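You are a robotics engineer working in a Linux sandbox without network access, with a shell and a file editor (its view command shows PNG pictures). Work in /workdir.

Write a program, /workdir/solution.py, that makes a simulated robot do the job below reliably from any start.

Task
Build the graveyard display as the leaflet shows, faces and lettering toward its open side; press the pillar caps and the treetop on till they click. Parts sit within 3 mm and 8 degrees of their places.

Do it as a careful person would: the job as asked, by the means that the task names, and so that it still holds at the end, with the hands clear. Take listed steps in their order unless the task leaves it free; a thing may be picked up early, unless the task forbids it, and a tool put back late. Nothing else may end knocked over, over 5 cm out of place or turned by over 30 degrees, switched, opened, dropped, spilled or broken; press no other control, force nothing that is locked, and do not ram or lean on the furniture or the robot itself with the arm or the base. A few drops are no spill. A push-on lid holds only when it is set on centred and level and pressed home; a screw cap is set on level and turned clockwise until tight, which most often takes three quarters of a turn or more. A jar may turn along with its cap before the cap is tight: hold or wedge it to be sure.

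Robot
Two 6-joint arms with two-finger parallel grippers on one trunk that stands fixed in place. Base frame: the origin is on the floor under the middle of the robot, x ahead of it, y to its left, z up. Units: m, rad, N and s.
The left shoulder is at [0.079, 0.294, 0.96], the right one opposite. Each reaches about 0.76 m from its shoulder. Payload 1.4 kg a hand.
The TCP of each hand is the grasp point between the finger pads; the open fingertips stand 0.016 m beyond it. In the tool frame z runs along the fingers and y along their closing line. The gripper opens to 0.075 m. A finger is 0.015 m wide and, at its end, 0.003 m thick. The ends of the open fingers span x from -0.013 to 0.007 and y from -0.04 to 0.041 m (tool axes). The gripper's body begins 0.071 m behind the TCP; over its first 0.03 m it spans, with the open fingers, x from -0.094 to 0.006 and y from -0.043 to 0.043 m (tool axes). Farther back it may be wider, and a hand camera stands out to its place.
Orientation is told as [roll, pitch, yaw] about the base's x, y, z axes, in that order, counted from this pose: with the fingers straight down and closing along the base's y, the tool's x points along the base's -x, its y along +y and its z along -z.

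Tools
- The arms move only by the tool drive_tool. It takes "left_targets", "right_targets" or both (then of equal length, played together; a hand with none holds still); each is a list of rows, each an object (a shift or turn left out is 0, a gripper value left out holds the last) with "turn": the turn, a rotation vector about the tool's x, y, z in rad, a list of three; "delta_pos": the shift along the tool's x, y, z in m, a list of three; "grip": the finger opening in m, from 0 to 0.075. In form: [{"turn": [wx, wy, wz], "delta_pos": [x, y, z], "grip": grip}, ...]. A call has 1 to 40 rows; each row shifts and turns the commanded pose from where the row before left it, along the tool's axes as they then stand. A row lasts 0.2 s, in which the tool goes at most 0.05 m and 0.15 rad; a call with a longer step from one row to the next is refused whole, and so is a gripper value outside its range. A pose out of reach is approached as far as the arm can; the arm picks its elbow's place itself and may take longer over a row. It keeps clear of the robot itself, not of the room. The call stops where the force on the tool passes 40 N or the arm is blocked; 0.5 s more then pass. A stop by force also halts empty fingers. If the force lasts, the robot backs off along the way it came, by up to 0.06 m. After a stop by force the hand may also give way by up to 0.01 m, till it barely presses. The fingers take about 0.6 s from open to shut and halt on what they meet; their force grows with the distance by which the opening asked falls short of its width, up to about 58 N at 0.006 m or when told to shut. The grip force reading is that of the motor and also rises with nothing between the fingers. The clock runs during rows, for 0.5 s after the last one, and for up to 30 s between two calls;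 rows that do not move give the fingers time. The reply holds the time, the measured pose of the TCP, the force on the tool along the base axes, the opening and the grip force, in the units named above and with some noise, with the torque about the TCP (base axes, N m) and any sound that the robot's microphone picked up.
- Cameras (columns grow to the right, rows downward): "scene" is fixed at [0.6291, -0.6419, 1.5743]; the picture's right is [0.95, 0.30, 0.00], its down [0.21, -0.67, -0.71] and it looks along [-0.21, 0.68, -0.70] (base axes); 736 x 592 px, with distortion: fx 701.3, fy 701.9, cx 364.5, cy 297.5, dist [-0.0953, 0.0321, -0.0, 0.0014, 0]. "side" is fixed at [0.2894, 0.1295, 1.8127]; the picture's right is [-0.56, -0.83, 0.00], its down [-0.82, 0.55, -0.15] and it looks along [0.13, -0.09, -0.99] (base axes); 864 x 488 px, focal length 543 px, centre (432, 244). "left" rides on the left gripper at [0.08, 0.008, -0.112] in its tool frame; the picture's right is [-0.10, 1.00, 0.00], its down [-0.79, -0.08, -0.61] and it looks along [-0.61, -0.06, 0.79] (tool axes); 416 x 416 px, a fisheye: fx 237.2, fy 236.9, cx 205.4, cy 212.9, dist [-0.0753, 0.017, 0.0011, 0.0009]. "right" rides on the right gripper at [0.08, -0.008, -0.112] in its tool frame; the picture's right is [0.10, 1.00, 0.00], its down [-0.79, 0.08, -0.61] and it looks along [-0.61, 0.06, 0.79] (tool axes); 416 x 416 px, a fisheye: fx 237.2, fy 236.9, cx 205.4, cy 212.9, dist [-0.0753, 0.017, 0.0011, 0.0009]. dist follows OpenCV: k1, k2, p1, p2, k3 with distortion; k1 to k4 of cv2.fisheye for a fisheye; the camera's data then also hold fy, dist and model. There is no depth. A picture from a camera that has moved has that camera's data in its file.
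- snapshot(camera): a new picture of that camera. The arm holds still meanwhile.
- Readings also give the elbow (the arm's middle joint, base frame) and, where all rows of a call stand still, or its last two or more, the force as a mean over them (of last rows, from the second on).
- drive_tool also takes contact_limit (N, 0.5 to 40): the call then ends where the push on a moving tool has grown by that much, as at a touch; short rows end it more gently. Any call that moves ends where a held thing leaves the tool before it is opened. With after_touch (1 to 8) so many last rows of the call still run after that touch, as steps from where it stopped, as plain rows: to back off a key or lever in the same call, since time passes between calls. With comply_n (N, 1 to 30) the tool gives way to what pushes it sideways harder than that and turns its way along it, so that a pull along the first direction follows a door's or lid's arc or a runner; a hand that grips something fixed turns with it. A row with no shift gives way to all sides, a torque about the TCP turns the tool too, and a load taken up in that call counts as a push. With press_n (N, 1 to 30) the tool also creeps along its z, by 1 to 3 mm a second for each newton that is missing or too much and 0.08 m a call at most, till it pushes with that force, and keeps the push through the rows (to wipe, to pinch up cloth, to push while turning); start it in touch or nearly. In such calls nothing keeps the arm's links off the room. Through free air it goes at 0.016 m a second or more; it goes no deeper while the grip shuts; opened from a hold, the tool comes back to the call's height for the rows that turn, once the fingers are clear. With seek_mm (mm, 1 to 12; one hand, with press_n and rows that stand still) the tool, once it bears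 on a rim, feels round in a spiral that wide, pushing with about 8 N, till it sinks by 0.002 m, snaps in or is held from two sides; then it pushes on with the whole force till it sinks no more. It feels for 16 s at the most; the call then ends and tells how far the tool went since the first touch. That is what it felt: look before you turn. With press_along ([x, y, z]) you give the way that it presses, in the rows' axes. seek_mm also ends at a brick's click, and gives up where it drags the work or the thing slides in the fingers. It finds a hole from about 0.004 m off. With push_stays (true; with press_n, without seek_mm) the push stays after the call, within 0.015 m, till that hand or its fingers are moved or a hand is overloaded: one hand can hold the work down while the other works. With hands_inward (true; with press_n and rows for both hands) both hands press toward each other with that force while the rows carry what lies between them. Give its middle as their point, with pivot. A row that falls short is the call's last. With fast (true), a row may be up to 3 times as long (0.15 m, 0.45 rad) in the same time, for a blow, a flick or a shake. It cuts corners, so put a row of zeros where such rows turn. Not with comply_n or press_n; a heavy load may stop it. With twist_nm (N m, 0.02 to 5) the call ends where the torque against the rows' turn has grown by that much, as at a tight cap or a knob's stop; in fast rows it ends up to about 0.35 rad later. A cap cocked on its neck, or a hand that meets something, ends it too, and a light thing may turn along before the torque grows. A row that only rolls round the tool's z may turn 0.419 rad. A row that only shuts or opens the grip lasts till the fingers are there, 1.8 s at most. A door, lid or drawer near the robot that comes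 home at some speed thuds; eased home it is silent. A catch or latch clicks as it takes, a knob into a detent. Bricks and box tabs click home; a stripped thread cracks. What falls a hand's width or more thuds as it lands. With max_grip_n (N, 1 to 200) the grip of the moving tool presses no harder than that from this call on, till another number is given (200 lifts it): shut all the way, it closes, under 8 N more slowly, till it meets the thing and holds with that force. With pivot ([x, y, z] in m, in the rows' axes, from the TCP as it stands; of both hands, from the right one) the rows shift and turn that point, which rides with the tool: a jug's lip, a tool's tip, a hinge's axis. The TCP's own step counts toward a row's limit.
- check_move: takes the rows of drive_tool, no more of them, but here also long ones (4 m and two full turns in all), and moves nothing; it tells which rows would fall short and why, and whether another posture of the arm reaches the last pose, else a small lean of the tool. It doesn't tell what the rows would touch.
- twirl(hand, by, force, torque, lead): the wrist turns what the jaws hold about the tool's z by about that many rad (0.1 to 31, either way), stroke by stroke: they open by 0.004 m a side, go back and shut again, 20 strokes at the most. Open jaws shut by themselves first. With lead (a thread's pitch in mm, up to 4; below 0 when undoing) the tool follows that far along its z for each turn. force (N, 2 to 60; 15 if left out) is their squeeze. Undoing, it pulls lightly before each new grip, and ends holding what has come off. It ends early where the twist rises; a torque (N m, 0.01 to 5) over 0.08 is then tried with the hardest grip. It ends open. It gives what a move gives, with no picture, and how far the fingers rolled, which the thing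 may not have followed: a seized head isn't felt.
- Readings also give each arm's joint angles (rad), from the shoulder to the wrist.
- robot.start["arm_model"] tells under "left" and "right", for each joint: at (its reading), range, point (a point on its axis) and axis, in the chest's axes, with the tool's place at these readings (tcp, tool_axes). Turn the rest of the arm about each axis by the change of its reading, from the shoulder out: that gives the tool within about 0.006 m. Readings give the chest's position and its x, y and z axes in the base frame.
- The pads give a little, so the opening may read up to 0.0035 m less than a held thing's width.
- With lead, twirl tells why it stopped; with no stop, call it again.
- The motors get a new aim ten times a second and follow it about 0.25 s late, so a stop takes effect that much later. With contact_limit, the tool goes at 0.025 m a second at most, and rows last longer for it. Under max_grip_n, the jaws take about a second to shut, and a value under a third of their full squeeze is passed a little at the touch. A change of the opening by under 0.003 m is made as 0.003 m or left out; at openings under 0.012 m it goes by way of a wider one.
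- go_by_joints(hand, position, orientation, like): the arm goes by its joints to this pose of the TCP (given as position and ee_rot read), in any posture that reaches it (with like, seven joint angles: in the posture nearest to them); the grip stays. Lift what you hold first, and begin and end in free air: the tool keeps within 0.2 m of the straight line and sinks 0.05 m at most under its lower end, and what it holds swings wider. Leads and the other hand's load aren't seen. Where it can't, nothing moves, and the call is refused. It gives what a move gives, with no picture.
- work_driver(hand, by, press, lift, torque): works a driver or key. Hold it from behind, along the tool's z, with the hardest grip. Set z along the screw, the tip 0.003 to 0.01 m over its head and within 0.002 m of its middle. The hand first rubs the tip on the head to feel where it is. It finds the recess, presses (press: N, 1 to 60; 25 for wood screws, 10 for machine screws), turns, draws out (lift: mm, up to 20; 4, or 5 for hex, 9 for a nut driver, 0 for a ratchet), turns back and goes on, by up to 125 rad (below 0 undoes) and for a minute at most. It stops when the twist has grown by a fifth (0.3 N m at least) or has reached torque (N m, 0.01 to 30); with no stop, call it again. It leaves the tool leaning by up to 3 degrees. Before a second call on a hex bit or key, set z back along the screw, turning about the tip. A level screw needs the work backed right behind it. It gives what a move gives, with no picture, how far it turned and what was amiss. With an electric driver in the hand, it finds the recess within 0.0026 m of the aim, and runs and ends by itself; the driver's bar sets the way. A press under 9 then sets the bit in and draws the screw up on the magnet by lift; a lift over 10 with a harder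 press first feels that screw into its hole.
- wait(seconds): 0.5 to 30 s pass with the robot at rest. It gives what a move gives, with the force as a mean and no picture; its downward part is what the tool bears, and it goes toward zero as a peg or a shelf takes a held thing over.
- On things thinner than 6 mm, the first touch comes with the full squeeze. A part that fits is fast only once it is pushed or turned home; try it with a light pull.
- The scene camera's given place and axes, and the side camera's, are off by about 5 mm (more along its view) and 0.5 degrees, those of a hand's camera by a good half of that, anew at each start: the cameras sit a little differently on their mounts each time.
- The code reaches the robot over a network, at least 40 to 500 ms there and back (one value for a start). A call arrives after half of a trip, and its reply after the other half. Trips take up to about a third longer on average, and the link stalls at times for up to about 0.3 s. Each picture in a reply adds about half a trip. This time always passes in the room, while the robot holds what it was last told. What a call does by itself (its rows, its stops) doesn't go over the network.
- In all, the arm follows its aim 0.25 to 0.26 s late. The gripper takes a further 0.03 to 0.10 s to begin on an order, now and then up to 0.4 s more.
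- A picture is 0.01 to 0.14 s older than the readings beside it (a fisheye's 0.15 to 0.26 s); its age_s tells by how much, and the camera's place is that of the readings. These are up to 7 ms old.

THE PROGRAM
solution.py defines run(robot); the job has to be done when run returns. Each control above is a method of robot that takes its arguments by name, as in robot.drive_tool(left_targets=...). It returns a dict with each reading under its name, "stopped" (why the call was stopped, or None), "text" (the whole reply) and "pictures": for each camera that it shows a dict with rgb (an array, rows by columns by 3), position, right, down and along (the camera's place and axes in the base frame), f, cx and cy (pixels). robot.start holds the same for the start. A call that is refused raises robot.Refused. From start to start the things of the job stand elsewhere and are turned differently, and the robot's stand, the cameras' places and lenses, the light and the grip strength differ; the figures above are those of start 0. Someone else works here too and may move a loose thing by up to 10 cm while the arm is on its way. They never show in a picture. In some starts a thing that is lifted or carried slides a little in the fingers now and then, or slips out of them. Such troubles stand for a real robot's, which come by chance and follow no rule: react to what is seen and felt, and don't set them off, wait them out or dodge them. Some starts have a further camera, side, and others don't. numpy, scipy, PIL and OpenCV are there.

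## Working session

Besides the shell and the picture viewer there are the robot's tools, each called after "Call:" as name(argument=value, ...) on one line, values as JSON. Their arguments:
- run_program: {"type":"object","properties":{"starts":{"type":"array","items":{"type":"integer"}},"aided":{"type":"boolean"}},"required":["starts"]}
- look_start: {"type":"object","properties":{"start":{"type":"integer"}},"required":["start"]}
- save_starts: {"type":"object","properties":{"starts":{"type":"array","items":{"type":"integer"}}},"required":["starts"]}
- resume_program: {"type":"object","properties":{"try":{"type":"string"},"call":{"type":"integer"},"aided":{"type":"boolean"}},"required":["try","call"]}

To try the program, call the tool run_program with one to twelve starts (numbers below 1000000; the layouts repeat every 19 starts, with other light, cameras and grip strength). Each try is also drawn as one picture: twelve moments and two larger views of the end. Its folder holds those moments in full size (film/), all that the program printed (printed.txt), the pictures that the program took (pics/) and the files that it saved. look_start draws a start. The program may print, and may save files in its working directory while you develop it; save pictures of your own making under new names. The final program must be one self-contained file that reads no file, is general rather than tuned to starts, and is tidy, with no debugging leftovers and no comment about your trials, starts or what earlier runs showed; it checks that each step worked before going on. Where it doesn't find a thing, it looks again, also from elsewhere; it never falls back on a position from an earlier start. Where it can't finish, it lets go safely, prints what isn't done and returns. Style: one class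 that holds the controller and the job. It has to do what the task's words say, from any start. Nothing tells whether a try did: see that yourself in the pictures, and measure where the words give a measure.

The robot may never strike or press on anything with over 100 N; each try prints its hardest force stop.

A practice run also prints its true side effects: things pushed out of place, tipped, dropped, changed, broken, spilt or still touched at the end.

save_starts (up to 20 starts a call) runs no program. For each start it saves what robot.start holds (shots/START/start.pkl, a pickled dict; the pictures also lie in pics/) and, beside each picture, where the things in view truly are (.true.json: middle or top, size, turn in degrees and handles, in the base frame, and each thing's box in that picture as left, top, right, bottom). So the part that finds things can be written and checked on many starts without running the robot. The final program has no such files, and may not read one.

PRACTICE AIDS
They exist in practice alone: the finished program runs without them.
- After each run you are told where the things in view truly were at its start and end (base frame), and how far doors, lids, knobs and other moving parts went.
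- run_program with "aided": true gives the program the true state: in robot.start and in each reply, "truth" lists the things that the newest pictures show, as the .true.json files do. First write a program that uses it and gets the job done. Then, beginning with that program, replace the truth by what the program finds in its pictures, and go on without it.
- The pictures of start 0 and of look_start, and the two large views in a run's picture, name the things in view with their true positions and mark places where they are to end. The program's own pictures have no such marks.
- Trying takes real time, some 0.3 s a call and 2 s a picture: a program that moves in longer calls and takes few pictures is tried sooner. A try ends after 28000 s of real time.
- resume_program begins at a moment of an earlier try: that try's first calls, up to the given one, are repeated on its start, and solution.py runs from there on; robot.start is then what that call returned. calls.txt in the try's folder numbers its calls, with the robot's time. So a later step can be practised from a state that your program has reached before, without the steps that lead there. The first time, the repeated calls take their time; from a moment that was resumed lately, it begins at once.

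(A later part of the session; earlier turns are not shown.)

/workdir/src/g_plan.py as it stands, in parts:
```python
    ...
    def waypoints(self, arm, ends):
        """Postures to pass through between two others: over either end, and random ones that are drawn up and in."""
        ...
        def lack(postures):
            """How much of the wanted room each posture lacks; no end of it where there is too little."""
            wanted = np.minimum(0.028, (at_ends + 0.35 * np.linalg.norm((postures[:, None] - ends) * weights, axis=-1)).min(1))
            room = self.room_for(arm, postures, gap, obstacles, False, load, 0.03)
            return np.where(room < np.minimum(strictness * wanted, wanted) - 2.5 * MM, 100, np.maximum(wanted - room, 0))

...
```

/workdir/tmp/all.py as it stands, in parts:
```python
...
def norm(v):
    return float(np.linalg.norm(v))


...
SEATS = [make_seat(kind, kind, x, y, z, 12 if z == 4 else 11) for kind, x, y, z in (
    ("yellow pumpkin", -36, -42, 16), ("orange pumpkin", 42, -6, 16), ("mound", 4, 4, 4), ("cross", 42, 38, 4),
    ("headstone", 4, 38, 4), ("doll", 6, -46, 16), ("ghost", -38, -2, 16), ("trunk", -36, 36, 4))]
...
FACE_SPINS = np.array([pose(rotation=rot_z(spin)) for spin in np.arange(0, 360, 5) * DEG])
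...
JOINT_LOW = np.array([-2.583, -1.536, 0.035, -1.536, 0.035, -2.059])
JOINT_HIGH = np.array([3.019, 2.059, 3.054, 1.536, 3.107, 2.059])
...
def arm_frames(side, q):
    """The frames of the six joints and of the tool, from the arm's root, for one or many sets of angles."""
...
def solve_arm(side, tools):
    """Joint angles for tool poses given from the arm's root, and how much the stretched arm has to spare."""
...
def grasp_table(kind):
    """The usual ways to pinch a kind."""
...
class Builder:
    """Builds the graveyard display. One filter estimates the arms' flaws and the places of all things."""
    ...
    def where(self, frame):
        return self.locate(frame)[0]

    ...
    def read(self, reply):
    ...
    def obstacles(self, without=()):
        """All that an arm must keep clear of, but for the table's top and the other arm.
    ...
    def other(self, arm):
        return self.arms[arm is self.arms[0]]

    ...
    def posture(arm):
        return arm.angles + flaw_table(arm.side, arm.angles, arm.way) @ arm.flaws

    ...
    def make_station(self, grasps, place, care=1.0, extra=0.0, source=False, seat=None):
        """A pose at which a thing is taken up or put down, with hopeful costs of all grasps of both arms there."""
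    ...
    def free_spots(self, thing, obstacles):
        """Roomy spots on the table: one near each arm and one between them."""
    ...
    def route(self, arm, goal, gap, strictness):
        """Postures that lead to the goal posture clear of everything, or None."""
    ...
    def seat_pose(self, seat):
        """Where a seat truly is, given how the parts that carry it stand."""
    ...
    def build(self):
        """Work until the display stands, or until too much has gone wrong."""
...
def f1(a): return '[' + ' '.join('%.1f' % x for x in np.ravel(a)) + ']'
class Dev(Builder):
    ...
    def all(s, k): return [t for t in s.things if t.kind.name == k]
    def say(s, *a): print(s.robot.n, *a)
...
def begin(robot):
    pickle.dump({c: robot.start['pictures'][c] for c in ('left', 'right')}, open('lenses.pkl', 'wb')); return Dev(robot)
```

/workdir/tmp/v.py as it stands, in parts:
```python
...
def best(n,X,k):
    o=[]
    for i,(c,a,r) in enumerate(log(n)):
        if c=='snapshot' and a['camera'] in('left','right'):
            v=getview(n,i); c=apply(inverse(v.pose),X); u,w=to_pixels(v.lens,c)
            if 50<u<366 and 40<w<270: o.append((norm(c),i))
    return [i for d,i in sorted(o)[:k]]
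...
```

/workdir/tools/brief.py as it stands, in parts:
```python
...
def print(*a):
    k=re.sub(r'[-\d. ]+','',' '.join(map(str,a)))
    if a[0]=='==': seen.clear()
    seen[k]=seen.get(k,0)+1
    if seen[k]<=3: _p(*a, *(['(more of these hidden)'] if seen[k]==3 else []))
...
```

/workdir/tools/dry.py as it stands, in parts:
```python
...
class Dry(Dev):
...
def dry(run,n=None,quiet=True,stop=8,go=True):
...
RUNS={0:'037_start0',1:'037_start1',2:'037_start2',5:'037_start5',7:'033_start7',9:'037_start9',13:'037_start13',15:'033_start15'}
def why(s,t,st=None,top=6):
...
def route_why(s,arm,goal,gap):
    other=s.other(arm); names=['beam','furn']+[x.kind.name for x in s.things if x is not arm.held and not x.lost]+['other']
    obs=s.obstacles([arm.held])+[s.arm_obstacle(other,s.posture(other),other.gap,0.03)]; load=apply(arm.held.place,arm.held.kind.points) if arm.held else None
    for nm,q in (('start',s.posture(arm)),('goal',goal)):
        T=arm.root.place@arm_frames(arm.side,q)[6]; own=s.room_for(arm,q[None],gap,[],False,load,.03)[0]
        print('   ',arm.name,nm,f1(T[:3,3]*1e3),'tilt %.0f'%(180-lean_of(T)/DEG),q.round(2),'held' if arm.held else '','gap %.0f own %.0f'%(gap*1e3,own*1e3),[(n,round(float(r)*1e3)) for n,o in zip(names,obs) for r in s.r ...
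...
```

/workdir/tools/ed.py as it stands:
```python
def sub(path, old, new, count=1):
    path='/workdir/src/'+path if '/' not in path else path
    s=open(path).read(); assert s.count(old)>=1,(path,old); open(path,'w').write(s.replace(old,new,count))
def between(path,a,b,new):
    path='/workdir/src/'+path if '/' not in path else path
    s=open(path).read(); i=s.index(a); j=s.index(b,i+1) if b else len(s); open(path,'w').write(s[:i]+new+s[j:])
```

```bash
cd /workdir; PYTHONPATH=tools python - <<'E'
from ed import *
f='g_plan.py'
between(f,'        costs, checked = lengths + 0.04, set()',None,'''        costs, unchecked = lengths + 0.04, np.ones(lengths.shape, bool)
        for tries in range(100):
            total, before = shortest_path(costs + 0.01 * tries * unchecked, indices=1, return_predecessors=True)
            if total[0] > 100:
                return None
            path = [0]
            while path[-1] != 1:
                path.append(before[path[-1]])
            legs = [leg for leg in zip(path, path[1:]) if unchecked[leg]]
            if not legs:
                return nodes[path]
            for a, b in legs:
                postures = np.linspace(nodes[a], nodes[b], int(lengths[a, b] / 0.012) + 2)
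                costs[a, b] = costs[b, a] = costs[a, b] + 15 * lack(postures).max()
                unchecked[a, b] = unchecked[b, a] = False
        return None

''')
E
(python tools/dry.py 13 5 2 > tmp/d1.txt 2>&1 &  python tools/dry.py v 9 7 > tmp/d2.txt 2>&1; wait); cat tmp/d1.txt tmp/d2.txt | cut -c1-170 | uniq | awk '!s[$0]++'
```

```text
    left start [437.2 -0.1 834.8] tilt 10 [0.65 0.96 1.   1.06 1.67 0.71]  gap 37 own 30 [('cross', 17), ('pillar', 17)]
    left goal [537.7 341.9 824.9] tilt 10 [-0.1   0.96  1.05  1.    1.66  0.54]  gap 37 own 30 [('pillar', 11)]
    left start [587.7 312.5 841.6] tilt 40 [-0.14  0.87  1.23  0.68  0.97 -0.95] held gap 18 own 30 []
    left goal [312.1 0.7 838.6] tilt 40 [ 0.74  0.31  2.17  0.12  1.1  -0.63] held gap 18 own 30 []
The graveyard display is built.
037_start13 moves 26 drags 0 cpu 157 {'no way to move the mound:mound': 1, 'no clear route:pillar': 2, 'no way to move the cap:cap': 2} [('mound', 8), ('front left cap', 
037_start5 moves 26 drags 1 cpu 39 {} [('headstone', 6), ('doll', 6), ('ghost', 4), ('back right cap', 4), ('treetop', 5)]
037_start2 moves 24 drags 0 cpu 63 {} [('headstone', 23), ('headstone', 11), ('headstone', 7), ('back right cap', 5), ('treetop', 9), ('treetop', 4)]
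36 DRAG [-132.6 2.7 0.0] 124.18 9.02 ['yellow pumpkin', 'headstone', 'ghost', 'cap', 'treetop']
36 PLAN t0 cpu6 aside ghost [493.2 -16.5] right cost 0.5 to [442.1 -187.7] tilts 20 20 w22 z20 lean False
44 DRAG [-132.6 2.7 0.0] 124.18 8.32 ['yellow pumpkin', 'headstone', 'cap', 'treetop']
44 PLAN t0 cpu8 aside headstone [492.5 60.7] left cost 0.5 to [543.9 281.8] tilts 20 20 w10 z28 lean False
53 DRAG [-132.6 2.7 0.0] 124.18 7.62 ['yellow pumpkin', 'cap', 'treetop']
53 PLAN t0 cpu11 aside yellow pumpkin [438.9 -36.2] right cost 0.6 to [491.9 -247.9] tilts 0 0 w23 z8 lean False
62 DRAG [-132.6 2.7 0.0] 124.18 6.92 ['cap', 'treetop']
62 PLAN t0 cpu13 aside cap [413.1 44.9] left cost 0.8 to [443.8 252.3] tilts 0 0 w23 z7 lean False
71 DRAG [-132.6 2.7 0.0] 124.18 6.22 ['treetop']
71 PLAN t0 cpu14 aside treetop [485.9 -123.6] right cost 1.3 to [471.3 -126.6] tilts 4 4 w17 z6 lean False
80 DRAG [-132.6 2.7 0.0] 124.18 5.52 []
80   handle plinth left 3.363709 47.59
87 PLAN t0 cpu16 yellow pumpkin [491.4 -247.9] right cost 2.0 to yellow pumpkin tilts 0 0 w23 z8 lean False
96 PLAN t0 cpu16 orange pumpkin [435.1 -266.5] right cost 1.0 to orange pumpkin tilts 0 0 w30 z11 lean False
104 PLAN t0 cpu17 mound [531.5 -200.4] right cost 3.8 to mound tilts 20 20 w32 z19 lean False
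112 PLAN t0 cpu17 cross [650.9 -195.9] right cost 1.4 to cross tilts 40 40 w28 z42 lean False
120 PLAN t0 cpu18 headstone [543.9 281.8] left cost 5.3 to [471.9 -247.9] tilts 50 50 w10 z28 lean False
129 PLAN t0 cpu19 headstone [471.8 -247.8] right cost 1.8 to headstone tilts 30 30 w10 z42 lean False
138 PLAN t0 cpu20 doll [569.2 -253.8] right cost 0.9 to doll tilts 20 20 w22 z16 lean False
146 PLAN t0 cpu21 ghost [441.7 -187.7] right cost 1.1 to ghost tilts 20 20 w22 z20 lean False
154 PLAN t0 cpu22 trunk [650.8 -250.2] right cost 1.4 to trunk tilts 30 30 w14 z54 lean False
162 PLAN t0 cpu23 back left pillar [442.5 205.2] left cost 0.9 to back left pillar tilts 20 20 w18 z49 lean False
171 PLAN t0 cpu24 back right pillar [490.9 221.6] left cost 2.4 to back right pillar tilts 40 40 w18 z49 lean False
179 PLAN t0 cpu25 front left pillar [534.4 179.0] left cost 0.6 to front left pillar tilts 10 10 w18 z37 lean False
187 TROUBLE no way to move the pillar
188 TROUBLE no way to move the pillar
188 PLAN t0 cpu40 front right pillar [805.9 230.5] left cost 22.2 to [442.0 -237.7] tilts 71 62 w18 z49 lean True
196 PLAN t0 cpu41 front right pillar [441.9 -237.6] right cost 0.9 to front right pillar tilts 30 30 w18 z49 lean False
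205 PLAN t0 cpu42 back fence [610.4 201.6] left cost 3.0 to back fence tilts 41 40 w4 z38 lean True
214 PLAN t0 cpu42 left fence [648.6 201.5] left cost 3.4 to left fence tilts 28 20 w4 z38 lean True
222 PLAN t0 cpu43 right fence [686.8 201.3] left cost 5.0 to right fence tilts 39 30 w4 z38 lean True
230 PLAN t0 cpu44 back left cap [443.6 252.3] left cost 3.7 to back left cap tilts 20 20 w23 z7 lean False
238 PLAN t0 cpu45 back right cap [478.5 155.0] right cost 9.9 to [442.0 -237.7] tilts 40 40 w23 z7 lean False
247 PLAN t0 cpu46 back right cap [441.5 -237.7] right cost 4.3 to back right cap tilts 20 20 w23 z7 lean False
255 PLAN t0 cpu47 front left cap [485.2 272.4] left cost 1.3 to front left cap tilts 0 0 w23 z7 lean False
264 PLAN t0 cpu47 front right cap [540.8 220.6] left cost 2.6 to front right cap tilts 0 0 w23 z7 lean False
272 PLAN t0 cpu51 treetop [470.7 -126.8] right cost 5.6 to treetop tilts 9 75 w17 z6 lean False
281   fork left 1.24
037_start9 moves 28 drags 1 cpu 52 {'no way to move the pillar:pillar': 7} [('headstone', 5), ('front right pillar', 22), ('right fence', 5), ('back right cap', 10), ('ba
36 DRAG [-116.8 -93.7 0.0] 74.71 10.64 ['mound', 'pillar', 'cap']
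36 PLAN t0 cpu54 aside mound [429.3 -88.5] right cost 0.4 to [396.4 19.3] tilts 10 10 w24 z20 lean False
44 DRAG [-116.8 -93.7 0.0] 74.71 9.94 ['pillar', 'cap']
44 PLAN t0 cpu56 aside pillar [498.5 -80.8] right cost 0.5 to [290.3 54.8] tilts 10 10 w18 z24 lean False
52 DRAG [-116.8 -93.7 0.0] 74.71 9.24 ['cap']
52 PLAN t0 cpu58 aside cap [532.5 -118.0] right cost 1.1 to [332.8 97.1] tilts 0 0 w23 z7 lean False
60 DRAG [-116.8 -93.7 0.0] 74.71 8.54 []
60   handle plinth right 3.2452009 47.59
70 PLAN t0 cpu62 yellow pumpkin [623.8 -224.8] right cost 4.0 to yellow pumpkin tilts 30 30 w23 z8 lean False
78 PLAN t0 cpu63 orange pumpkin [560.6 -239.6] right cost 1.2 to orange pumpkin tilts 0 0 w30 z11 lean False
86 PLAN t0 cpu64 mound [396.3 19.2] right cost 3.7 to mound tilts 20 20 w32 z19 lean False
94 PLAN t0 cpu64 cross [775.1 -136.6] right cost 6.1 to cross tilts 62 59 w28 z42 lean True
102 PLAN t0 cpu66 headstone [565.1 166.0] left cost 3.7 to [396.3 19.3] tilts 20 20 w10 z42 lean False
115 PLAN t0 cpu67 headstone [396.1 19.3] right cost 1.0 to headstone tilts 10 10 w10 z42 lean False
124 PLAN t0 cpu67 doll [580.4 -189.6] right cost 1.2 to doll tilts 10 10 w22 z15 lean False
136 PLAN t0 cpu68 ghost [449.5 20.4] right cost 0.8 to ghost tilts 10 10 w22 z20 lean False
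144 TROUBLE no way to move the trunk
145 PLAN t0 cpu69 trunk [813.6 -174.9] right cost 12.0 to trunk tilts 74 70 w14 z54 lean True
161 PLAN t0 cpu74 back left pillar [290.3 54.7] left cost 0.8 to back left pillar tilts 20 20 w18 z49 lean False
170 PLAN t0 cpu78 back right pillar [351.3 55.6] right cost 1.4 to back right pillar tilts 30 30 w18 z49 lean False
179 PLAN t0 cpu79 front left pillar [379.2 105.3] right cost 0.7 to front left pillar tilts 20 20 w18 z37 lean False
187 PLAN t0 cpu80 front right pillar [540.0 311.5] left cost 3.8 to [382.2 19.3] tilts 50 50 w18 z49 lean False
196 PLAN t0 cpu82 front right pillar [382.1 19.4] right cost 0.6 to front right pillar tilts 10 10 w18 z37 lean False
205 PLAN t0 cpu83 back fence [464.9 115.9] left cost 1.3 to back fence tilts 30 30 w4 z38 lean False
214 PLAN t0 cpu84 left fence [492.0 142.9] right cost 4.1 to left fence tilts 28 10 w4 z38 lean True
223 PLAN t0 cpu85 right fence [519.0 169.9] right cost 5.3 to right fence tilts 37 20 w4 z38 lean True
235 PLAN t0 cpu87 back left cap [332.3 97.2] left cost 2.6 to back left cap tilts 0 0 w23 z7 lean False
244 PLAN t0 cpu100 back right cap [325.8 11.0] right cost 5.4 to back right cap tilts 24 24 w23 z7 lean False
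253 PLAN t0 cpu102 front left cap [389.1 -37.6] right cost 1.2 to front left cap tilts 0 0 w23 z7 lean False
261 PLAN t0 cpu103 front right cap [412.5 74.2] right cost 1.7 to front right cap tilts 0 0 w23 z7 lean False
269 TROUBLE no way to move the treetop
gave up at treetop
033_start7 moves 24 drags 1 cpu 72 {'no way to move the trunk:trunk': 1, 'no way to move the treetop:treetop': 8} [('cross', 6), ('trunk', 12), ('left fence', 4), ('right
```

```bash
cd /workdir; cat > tmp/t83.py <<'E'
import sys; sys.argv=['x']
exec(open('/workdir/tools/dry.py').read())
s=dry(RUNS[7],stop=1)
t=s.all('treetop')[0]; s.busy=t; why(s,t)
seat=SEATS[-1]; g=grasp_table(t.kind)
print('seat',f1(s.seat_pose(seat)[:3,3]*1e3))
sts=[s.make_station(g,p,seat=seat) for p in s.seat_pose(seat)@FACE_SPINS[::3]]
print([np.isfinite(st.costs).sum() for st in sts])
k=int(np.argmin([st.best.min() for st in sts])); why(s,t,sts[k])
print([f1(p*1e3) for p in s.free_spots(t,s.obstacles([t]))])
E
cat > tmp/t84.py <<'E'
import sys; sys.argv=['x']
exec(open('/workdir/tools/dry.py').read())
def _route(s,arm,goal,gap,strictness):
    r=Builder.route(s,arm,goal,gap,strictness)
    if r is None and strictness<.31:
        for k in np.linspace(0,1,7)[1:-1]: route_why(s,arm,s.posture(arm)*(1-k)+k*goal,gap)
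        print(f1(s.where(s.other(arm))[:3,3]*1e3), s.other(arm).parked)
        raise KeyboardInterrupt
    return r
Dry.route=_route
s=dry(RUNS[13],stop=3)
E
(python tmp/t83.py > tmp/d1.txt 2>&1 &  python tmp/t84.py > tmp/d2.txt 2>&1; wait); cat tmp/d1.txt tmp/d2.txt | cut -c1-200 | awk '!s[$0]++'
```

```text
gave up at treetop
033_start7 moves 24 drags 1 cpu 53 {'no way to move the trunk:trunk': 1, 'no way to move the treetop:treetop': 1} [('cross', 6), ('trunk', 12), ('left fence', 4), ('right fence', 5), ('back right cap'
treetop [713.1 -219.5 748.3] up [-0.1 -1.0 0.1] yaw -46 hopeful [0 6]
   right tilt 48 bear 25 z6 strain 0.6 0.6 tab -8.3 []
   right tilt 46 bear 4 z6 strain 0.6 0.6 tab -16.5 []
   right tilt 53 bear 12 z6 strain 0.4 0.4 tab -17.3 []
seat [490.9 -42.8 805.4]
[np.int64(19), np.int64(29), np.int64(30), np.int64(25), np.int64(21), np.int64(28), np.int64(30), np.int64(20), np.int64(21), np.int64(25), np.int64(33), np.int64(32), np.int64(24), np.int64(23), np.
treetop [490.9 -42.8 805.4] up [0.0 0.0 1.0] yaw -25 hopeful [ 7 22]
   left tilt 60 bear -43 z6 strain 0.2 0.2 tab 12.0 [('cap', 1, 0)]
   left tilt 70 bear -43 z6 strain 0.3 0.3 tab 12.0 [('cap', -2, 0)]
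   left tilt 50 bear 32 z6 strain 0.8 1.0 tab 12.0 [('pillar', -2, 0), ('cap', -7, 0)]
   left tilt 60 bear -103 z6 strain 0.6 0.6 tab 12.0 [('pillar', -5, 0), ('fence', -1, 0), ('fence', -1, 0)]
   left tilt 60 bear 32 z6 strain 0.8 1.3 tab 12.0 [('pillar', -12, 0), ('fence', -3, 0), ('cap', -24, 0)]
   right tilt 50 bear -28 z6 strain 0.6 0.6 tab 12.0 []
   right tilt 60 bear -43 z6 strain 0.5 0.6 tab 12.0 [('cap', 1, 0)]
   right tilt 40 bear -43 z6 strain 0.5 0.5 tab 12.0 [('cap', 1, 0)]
   right tilt 30 bear -43 z6 strain 0.5 0.5 tab 12.0 [('cap', 1, 0)]
   right tilt 70 bear 77 z6 strain 0.3 0.3 tab 12.0 [('plinth', 0, 0)]
   right tilt 60 bear -28 z6 strain 0.8 0.8 tab 12.0 [('fence', -2, 0)]
['[347.0 111.3]', '[579.9 -235.5]', '[368.1 5.2]']
    left start [437.2 -0.1 834.8] tilt 10 [0.65 0.96 1.   1.06 1.67 0.71]  gap 37 own 30 [('cross', 17), ('pillar', 17)]
    left goal [471.7 50.1 833.4] tilt 10 [0.53 0.96 1.01 1.05 1.67 0.68]  gap 37 own 30 [('pillar', 19)]
    left goal [499.6 104.3 831.8] tilt 10 [0.4  0.96 1.02 1.04 1.67 0.65]  gap 37 own 30 [('leaflet', 14)]
    left goal [520.4 161.5 830.2] tilt 10 [0.28 0.96 1.03 1.03 1.67 0.62]  gap 37 own 30 [('leaflet', -8)]
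    left goal [533.8 220.8 828.6] tilt 10 [0.15 0.96 1.03 1.02 1.66 0.59]  gap 37 own 30 [('leaflet', -22)]
    left goal [539.6 281.3 826.8] tilt 10 [0.02 0.96 1.04 1.01 1.66 0.57]  gap 37 own 30 [('leaflet', -11)]
[280.2 -449.8 980.0] True
gave up at front left pillar
037_start13 moves 12 drags 0 cpu 29 {'no way to move the mound:mound': 1} [('mound', 8)]
```

```bash
cd /workdir; PYTHONPATH=tools python - <<'E'
from ed import *
f='g_plan.py'
between(f,'    def waypoints(self','    def route(self','''    def waypoints(self, arm, ends):
        """Random postures to pass through between two others, with the hand drawn back, up and in."""
        share, lift, fold = self.chance.random((3, 130, 1))
        nodes = ends[0] + np.clip(2 * share - 0.5, 0, 1) * (ends[1] - ends[0])
        tools = arm_frames(arm.side, nodes[:60])[:, 6]
        inward = -tools[:, :3, 3] * [1, 1, 0] / np.linalg.norm(tools[:, :2, 3], axis=1, keepdims=True)
        back, rise, drawn = self.chance.random((3, 60, 1)) ** 2
        tools[:, :3, 3] += 0.14 * rise * Z + 0.16 * drawn * inward - 0.06 * back * tools[:, :3, 2]
        nodes += lift ** 2 * [0, -0.9, 0, 0, 0, 0] + (1.3 * fold - 0.3) * lift * [0, -0.4, 0.9, -0.6, 0, 0]
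        nodes[:60] = solve_arm(arm.side, tools)[0]
        nodes[100:] += self.chance.normal(size=(30, 6)) * [0.2, 0.1, 0.1, 0.3, 0.3, 0.4]
        return np.clip(nodes, JOINT_LOW + 0.12, JOINT_HIGH - 0.12)

''')
E
cat > tmp/surv.py <<'E'
class Surv(Dev):
    pics=False
    def carry(s,*a): raise KeyboardInterrupt
    def drag(s,*a): raise KeyboardInterrupt
def run(robot):
    import traceback
    begin(robot); s=Surv(robot)
    try: s.build()
    except KeyboardInterrupt: pass
    s.say('END t',s.robot.t,'cpu %.0f'%time.process_time(),'mem',resource.getrusage(0).ru_maxrss//1000,'lost',[t.kind.name for t in s.things if t.lost])
    print('\n'*3000)
E
tools/mk.sh tmp/surv.py; python tools/dry.py 13 2>&1 | cut -c1-300; cat tools/brief.py
```

```text
The graveyard display is built.
037_start13 moves 24 drags 0 cpu 153 {'no way to move the mound:mound': 1, 'no way to move the cap:cap': 2} [('mound', 8), ('front left cap', 6), ('front right cap', 11), ('treetop', 13), ('treetop', 5)]
import sys,re,glob
# usage: brief.py RUNPREFIX [level]
lev=int(sys.argv[2]) if len(sys.argv)>2 else 1
_p=print; seen={}
def print(*a):
    k=re.sub(r'[-\d. ]+','',' '.join(map(str,a)))
    if a[0]=='==': seen.clear()
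    seen[k]=seen.get(k,0)+1
    if seen[k]<=3: _p(*a, *(['(more of these hidden)'] if seen[k]==3 else []))
for d in sorted(glob.glob(f'/workdir/runs/{sys.argv[1]}*')):
    n=0; print('==',d.split('/')[-1]); tb=False; late=False; plans=0; plan=None
    for l in open(d+'/printed.txt'):
        l=re.sub(' +',' ',l.rstrip()); w=l.split()
        if l.startswith('Traceback'): tb=True
        if tb and w and 'END' not in l: print(l[:150]); continue
        if len(w)<2: continue
        if w[1]=='try': n+=1
        elif w[1]=='PLAN':
            n=0; late=True; plans+=1; plan=re.sub(r'cpu\d+ ','',l)[:115]
            if lev: print(plan); plan=None
        elif w[1]=='PLACED':
            if lev and (w[-1] in('True','False')) or 'False' in w: print('  ',n,l[:120])
        elif w[1] in('TROUBLE','!','END','GAP') or w[0] in('Not','The') or (w[1]=='FOUND' and late and lev) or (lev and w[1] in('DRAG','FACED','handle','fork')):
            if w[1]=='!' and 'snap' in l: continue
            if plan and w[1] in('TROUBLE','!'): print(plan); plan=None
            print('  ',l[:150], f'plans {plans}' if w[1]=='END' else '')
```

Call:
run_program(starts=[3,4,6,8,10,11], aided=true)

```text
start 3: the program ran to its end; ended at 155 s after 43 calls; force stops 0; side effects: none; picture: runs/038_start3/film.png
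truly, at the start (base frame, m): display plinth middle [0.494, 0.046, 0.753], turned -89.0 degrees; stone pillar middle [0.405, 0.186, 0.772], turned -5.0 degrees; stone pillar middle [0.285, 0.21, 0.772], turned -171.0 degrees; stone pillar middle [0.321, 0.288, 0.772], turned -166.0 degrees; stone pillar middle [0.267, 0.292, 0.772], turned 152.0 degrees; fence panel middle [0.535, 0.255, 0.766], turned -90.0 degrees; fence panel middle [0.497, 0.255, 0.766], turned -90.0 degrees; fence panel middle [0.459, 0.255, 0.766], turned -90.0 degrees; headstone middle [0.425, -0.131, 0.767], turned 92.0 degrees; stone cross middle [0.5, -0.141, 0.773], turned -90.0 degrees; tree trunk middle [0.5, -0.195, 0.78], turned -90.0 degrees; moss mound middle [0.274, -0.113, 0.753], turned -52.0 degrees; orange model pumpkin middle [0.325, -0.113, 0.755], turned -89.0 degrees; yellow model pumpkin middle [0.403, -0.198, 0.752], turned -156.0 degrees; model ghost middle [0.368, -0.076, 0.76], turned -90.0 degrees; tiny doll middle [0.572, -0.122, 0.762], turned -49.0 degrees
truly, at the end (base frame, m): display plinth middle [0.494, 0.046, 0.753], turned -89.0 degrees; stone pillar middle [0.405, 0.186, 0.772], turned -5.0 degrees; stone pillar middle [0.285, 0.21, 0.772], turned -171.0 degrees; stone pillar middle [0.321, 0.288, 0.772], turned -166.0 degrees; stone pillar middle [0.267, 0.292, 0.772], turned 152.0 degrees; fence panel middle [0.535, 0.255, 0.766], turned -90.0 degrees; fence panel middle [0.497, 0.255, 0.766], turned -90.0 degrees; fence panel middle [0.459, 0.255, 0.766], turned -90.0 degrees; headstone middle [0.425, -0.131, 0.767], turned 92.0 degrees; stone cross middle [0.5, -0.141, 0.773], turned -90.0 degrees; tree trunk middle [0.5, -0.195, 0.78], turned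 -90.0 degrees; moss mound middle [0.274, -0.113, 0.753], turned -52.0 degrees; orange model pumpkin middle [0.325, -0.113, 0.755], turned -89.0 degrees; yellow model pumpkin middle [0.403, -0.198, 0.752], turned -156.0 degrees; model ghost middle [0.368, -0.076, 0.76], turned -90.0 degrees; tiny doll middle [0.572, -0.122, 0.762], turned -49.0 degrees

start 4: the program ran to its end; ended at 225 s after 66 calls; force stops 0; side effects: none; picture: runs/038_start4/film.png
truly, at the start (base frame, m): display plinth middle [0.52, 0.167, 0.753], turned -92.0 degrees; stone pillar middle [0.385, 0.191, 0.772], turned 154.0 degrees; stone pillar middle [0.327, 0.304, 0.772], turned -155.0 degrees; stone pillar middle [0.44, 0.357, 0.772], turned -11.0 degrees; stone pillar middle [0.617, 0.284, 0.772], turned -142.0 degrees; fence panel middle [0.585, 0.355, 0.766], turned -90.0 degrees; fence panel middle [0.547, 0.355, 0.766], turned -90.0 degrees; fence panel middle [0.509, 0.355, 0.766], turned -90.0 degrees; headstone middle [0.495, 0.009, 0.767], turned 91.0 degrees; stone cross middle [0.55, -0.041, 0.773], turned -90.0 degrees; tree trunk middle [0.55, -0.095, 0.78], turned -90.0 degrees; moss mound middle [0.433, -0.12, 0.753], turned -119.0 degrees; orange model pumpkin middle [0.369, -0.081, 0.755], turned 141.0 degrees; yellow model pumpkin middle [0.345, -0.002, 0.752], turned -145.0 degrees; model ghost middle [0.351, 0.15, 0.76], turned -175.0 degrees; tiny doll middle [0.591, 0.04, 0.762], turned -76.0 degrees
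truly, at the end (base frame, m): display plinth middle [0.52, 0.167, 0.753], turned -92.0 degrees; stone pillar middle [0.385, 0.191, 0.772], turned 154.0 degrees; stone pillar middle [0.327, 0.304, 0.772], turned -155.0 degrees; stone pillar middle [0.44, 0.357, 0.772], turned -11.0 degrees; stone pillar middle [0.617, 0.284, 0.772], turned -142.0 degrees; fence panel middle [0.585, 0.355, 0.766], turned -90.0 degrees; fence panel middle [0.547, 0.355, 0.766], turned -90.0 degrees; fence panel middle [0.509, 0.355, 0.766], turned -90.0 degrees; headstone middle [0.495, 0.009, 0.767], turned 91.0 degrees; stone cross middle [0.55, -0.041, 0.773], turned -90.0 degrees; tree trunk middle [0.55, -0.095, 0.78], turned -90.0 degrees; moss mound middle [0.433, -0.12, 0.753], turned -119.0 degrees; orange model pumpkin middle [0.369, -0.081, 0.755], turned 141.0 degrees; yellow model pumpkin middle [0.345, -0.002, 0.752], turned -145.0 degrees; model ghost middle [0.351, 0.15, 0.76], turned -175.0 degrees; tiny doll middle [0.591, 0.04, 0.762], turned -76.0 degrees

start 6: the program ran to its end; ended at 127 s after 36 calls; force stops 0; side effects: none; picture: runs/038_start6/film.png
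truly, at the start (base frame, m): display plinth middle [0.574, 0.132, 0.753], turned -89.0 degrees; stone pillar middle [0.425, 0.283, 0.772], turned 27.0 degrees; stone pillar middle [0.457, 0.176, 0.772], turned 67.0 degrees; stone pillar middle [0.706, 0.357, 0.772], turned -50.0 degrees; stone pillar middle [0.458, 0.242, 0.772], turned -128.0 degrees; fence panel middle [0.635, 0.305, 0.766], turned -90.0 degrees; fence panel middle [0.597, 0.305, 0.766], turned -90.0 degrees; fence panel middle [0.559, 0.305, 0.766], turned -90.0 degrees; headstone middle [0.645, -0.223, 0.767], turned -15.0 degrees; stone cross middle [0.6, -0.091, 0.773], turned -90.0 degrees; tree trunk middle [0.6, -0.145, 0.78], turned -90.0 degrees; moss mound middle [0.649, -0.002, 0.753], turned -114.0 degrees; orange model pumpkin middle [0.52, 0.252, 0.755], turned 160.0 degrees; yellow model pumpkin middle [0.476, 0.337, 0.752], turned 94.0 degrees; model ghost middle [0.738, -0.182, 0.76], turned 156.0 degrees; tiny doll middle [0.449, 0.011, 0.762], turned -155.0 degrees
truly, at the end (base frame, m): display plinth middle [0.574, 0.132, 0.753], turned -89.0 degrees; stone pillar middle [0.425, 0.283, 0.772], turned 27.0 degrees; stone pillar middle [0.457, 0.176, 0.772], turned 67.0 degrees; stone pillar middle [0.706, 0.357, 0.772], turned -50.0 degrees; stone pillar middle [0.458, 0.242, 0.772], turned -128.0 degrees; fence panel middle [0.635, 0.305, 0.766], turned -90.0 degrees; fence panel middle [0.597, 0.305, 0.766], turned -90.0 degrees; fence panel middle [0.559, 0.305, 0.766], turned -90.0 degrees; headstone middle [0.645, -0.223, 0.767], turned -15.0 degrees; stone cross middle [0.6, -0.091, 0.773], turned -90.0 degrees; tree trunk middle [0.6, -0.145, 0.78], turned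 -90.0 degrees; moss mound middle [0.649, -0.002, 0.753], turned -114.0 degrees; orange model pumpkin middle [0.52, 0.252, 0.755], turned 160.0 degrees; yellow model pumpkin middle [0.476, 0.337, 0.752], turned 94.0 degrees; model ghost middle [0.738, -0.182, 0.76], turned 156.0 degrees; tiny doll middle [0.449, 0.011, 0.762], turned -155.0 degrees

start 8: the program ran to its end; ended at 228 s after 71 calls; force stops 0; side effects: none; picture: runs/038_start8/film.png
truly, at the start (base frame, m): display plinth middle [0.595, 0.121, 0.753], turned -93.0 degrees; stone pillar middle [0.419, 0.39, 0.772], turned 149.0 degrees; stone pillar middle [0.5, 0.363, 0.772], turned -5.0 degrees; stone pillar middle [0.464, 0.301, 0.772], turned -54.0 degrees; stone pillar middle [0.396, 0.236, 0.772], turned 110.0 degrees; fence panel middle [0.635, 0.305, 0.766], turned -90.0 degrees; fence panel middle [0.597, 0.305, 0.766], turned -90.0 degrees; fence panel middle [0.559, 0.305, 0.766], turned -90.0 degrees; headstone middle [0.454, -0.126, 0.767], turned -126.0 degrees; stone cross middle [0.6, -0.091, 0.773], turned -90.0 degrees; tree trunk middle [0.6, -0.145, 0.78], turned -90.0 degrees; moss mound middle [0.431, -0.07, 0.753], turned 176.0 degrees; orange model pumpkin middle [0.39, -0.019, 0.755], turned 92.0 degrees; yellow model pumpkin middle [0.468, 0.127, 0.752], turned -55.0 degrees; model ghost middle [0.543, 0.0, 0.76], turned -116.0 degrees; tiny doll middle [0.494, -0.02, 0.762], turned -154.0 degrees
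truly, at the end (base frame, m): display plinth middle [0.595, 0.121, 0.753], turned -93.0 degrees; stone pillar middle [0.419, 0.39, 0.772], turned 149.0 degrees; stone pillar middle [0.5, 0.363, 0.772], turned -5.0 degrees; stone pillar middle [0.464, 0.301, 0.772], turned -54.0 degrees; stone pillar middle [0.396, 0.236, 0.772], turned 110.0 degrees; fence panel middle [0.635, 0.305, 0.766], turned -90.0 degrees; fence panel middle [0.597, 0.305, 0.766], turned -90.0 degrees; fence panel middle [0.559, 0.305, 0.766], turned -90.0 degrees; headstone middle [0.454, -0.126, 0.767], turned -126.0 degrees; stone cross middle [0.6, -0.091, 0.773], turned -90.0 degrees; tree trunk middle [0.6, -0.145, 0.78], turned -90.0 degrees; moss mound middle [0.431, -0.07, 0.753], turned 176.0 degrees; orange model pumpkin middle [0.39, -0.019, 0.755], turned 92.0 degrees; yellow model pumpkin middle [0.468, 0.127, 0.752], turned -55.0 degrees; model ghost middle [0.543, 0.0, 0.76], turned -116.0 degrees; tiny doll middle [0.494, -0.02, 0.762], turned -154.0 degrees

start 10: the program ran to its end; ended at 209 s after 56 calls; force stops 0; side effects: none; picture: runs/038_start10/film.png
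truly, at the start (base frame, m): display plinth middle [0.645, 0.046, 0.753], turned -95.0 degrees; stone pillar middle [0.464, 0.19, 0.772], turned 2.0 degrees; stone pillar middle [0.523, 0.325, 0.772], turned 10.0 degrees; stone pillar middle [0.55, 0.267, 0.772], turned 120.0 degrees; stone pillar middle [0.525, 0.167, 0.772], turned -103.0 degrees; fence panel middle [0.685, 0.255, 0.766], turned -90.0 degrees; fence panel middle [0.647, 0.255, 0.766], turned -90.0 degrees; fence panel middle [0.609, 0.255, 0.766], turned -90.0 degrees; headstone middle [0.413, 0.189, 0.767], turned -87.0 degrees; stone cross middle [0.65, -0.141, 0.773], turned -90.0 degrees; tree trunk middle [0.65, -0.195, 0.78], turned -90.0 degrees; moss mound middle [0.472, 0.119, 0.753], turned 68.0 degrees; orange model pumpkin middle [0.528, -0.189, 0.755], turned -29.0 degrees; yellow model pumpkin middle [0.529, -0.086, 0.752], turned -163.0 degrees; model ghost middle [0.528, -0.136, 0.76], turned 107.0 degrees; tiny doll middle [0.71, -0.094, 0.762], turned -59.0 degrees
truly, at the end (base frame, m): display plinth middle [0.645, 0.046, 0.753], turned -95.0 degrees; stone pillar middle [0.464, 0.19, 0.772], turned 2.0 degrees; stone pillar middle [0.523, 0.325, 0.772], turned 10.0 degrees; stone pillar middle [0.55, 0.267, 0.772], turned 120.0 degrees; stone pillar middle [0.525, 0.167, 0.772], turned -103.0 degrees; fence panel middle [0.685, 0.255, 0.766], turned -90.0 degrees; fence panel middle [0.647, 0.255, 0.766], turned -90.0 degrees; fence panel middle [0.609, 0.255, 0.766], turned -90.0 degrees; headstone middle [0.413, 0.189, 0.767], turned -87.0 degrees; stone cross middle [0.65, -0.141, 0.773], turned -90.0 degrees; tree trunk middle [0.65, -0.195, 0.78], turned -90.0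 degrees; moss mound middle [0.472, 0.119, 0.753], turned 68.0 degrees; orange model pumpkin middle [0.528, -0.189, 0.755], turned -29.0 degrees; yellow model pumpkin middle [0.529, -0.086, 0.752], turned -163.0 degrees; model ghost middle [0.528, -0.136, 0.76], turned 107.0 degrees; tiny doll middle [0.71, -0.094, 0.762], turned -59.0 degrees

start 11: the program ran to its end; ended at 98 s after 36 calls; force stops 0; side effects: none; picture: runs/038_start11/film.png
truly, at the start (base frame, m): display plinth middle [0.545, 0.077, 0.753], turned -97.0 degrees; stone pillar middle [0.444, 0.347, 0.772], turned 5.0 degrees; stone pillar middle [0.454, 0.225, 0.772], turned 66.0 degrees; stone pillar middle [0.375, 0.27, 0.772], turned 3.0 degrees; stone pillar middle [0.676, 0.336, 0.772], turned 88.0 degrees; fence panel middle [0.635, 0.255, 0.766], turned -90.0 degrees; fence panel middle [0.597, 0.255, 0.766], turned -90.0 degrees; fence panel middle [0.559, 0.255, 0.766], turned -90.0 degrees; headstone middle [0.483, -0.145, 0.767], turned -160.0 degrees; stone cross middle [0.6, -0.141, 0.773], turned -90.0 degrees; tree trunk middle [0.6, -0.195, 0.78], turned -90.0 degrees; moss mound middle [0.664, -0.06, 0.753], turned 73.0 degrees; orange model pumpkin middle [0.398, 0.046, 0.755], turned 96.0 degrees; yellow model pumpkin middle [0.385, 0.112, 0.752], turned 1.0 degrees; model ghost middle [0.411, -0.134, 0.76], turned 99.0 degrees; tiny doll middle [0.668, -0.181, 0.762], turned 165.0 degrees
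truly, at the end (base frame, m): display plinth middle [0.545, 0.077, 0.753], turned -97.0 degrees; stone pillar middle [0.444, 0.347, 0.772], turned 5.0 degrees; stone pillar middle [0.454, 0.225, 0.772], turned 66.0 degrees; stone pillar middle [0.375, 0.27, 0.772], turned 3.0 degrees; stone pillar middle [0.676, 0.336, 0.772], turned 88.0 degrees; fence panel middle [0.635, 0.255, 0.766], turned -90.0 degrees; fence panel middle [0.597, 0.255, 0.766], turned -90.0 degrees; fence panel middle [0.559, 0.255, 0.766], turned -90.0 degrees; headstone middle [0.483, -0.145, 0.767], turned -160.0 degrees; stone cross middle [0.6, -0.141, 0.773], turned -90.0 degrees; tree trunk middle [0.6, -0.195, 0.78], turned -90.0 degrees; moss mound middle [0.664, -0.06, 0.753], turned 73.0 degrees; orange model pumpkin middle [0.398, 0.046, 0.755], turned 96.0 degrees; yellow model pumpkin middle [0.385, 0.112, 0.752], turned 1.0 degrees; model ghost middle [0.411, -0.134, 0.76], turned 99.0 degrees; tiny doll middle [0.668, -0.181, 0.762], turned 165.0 degrees
```

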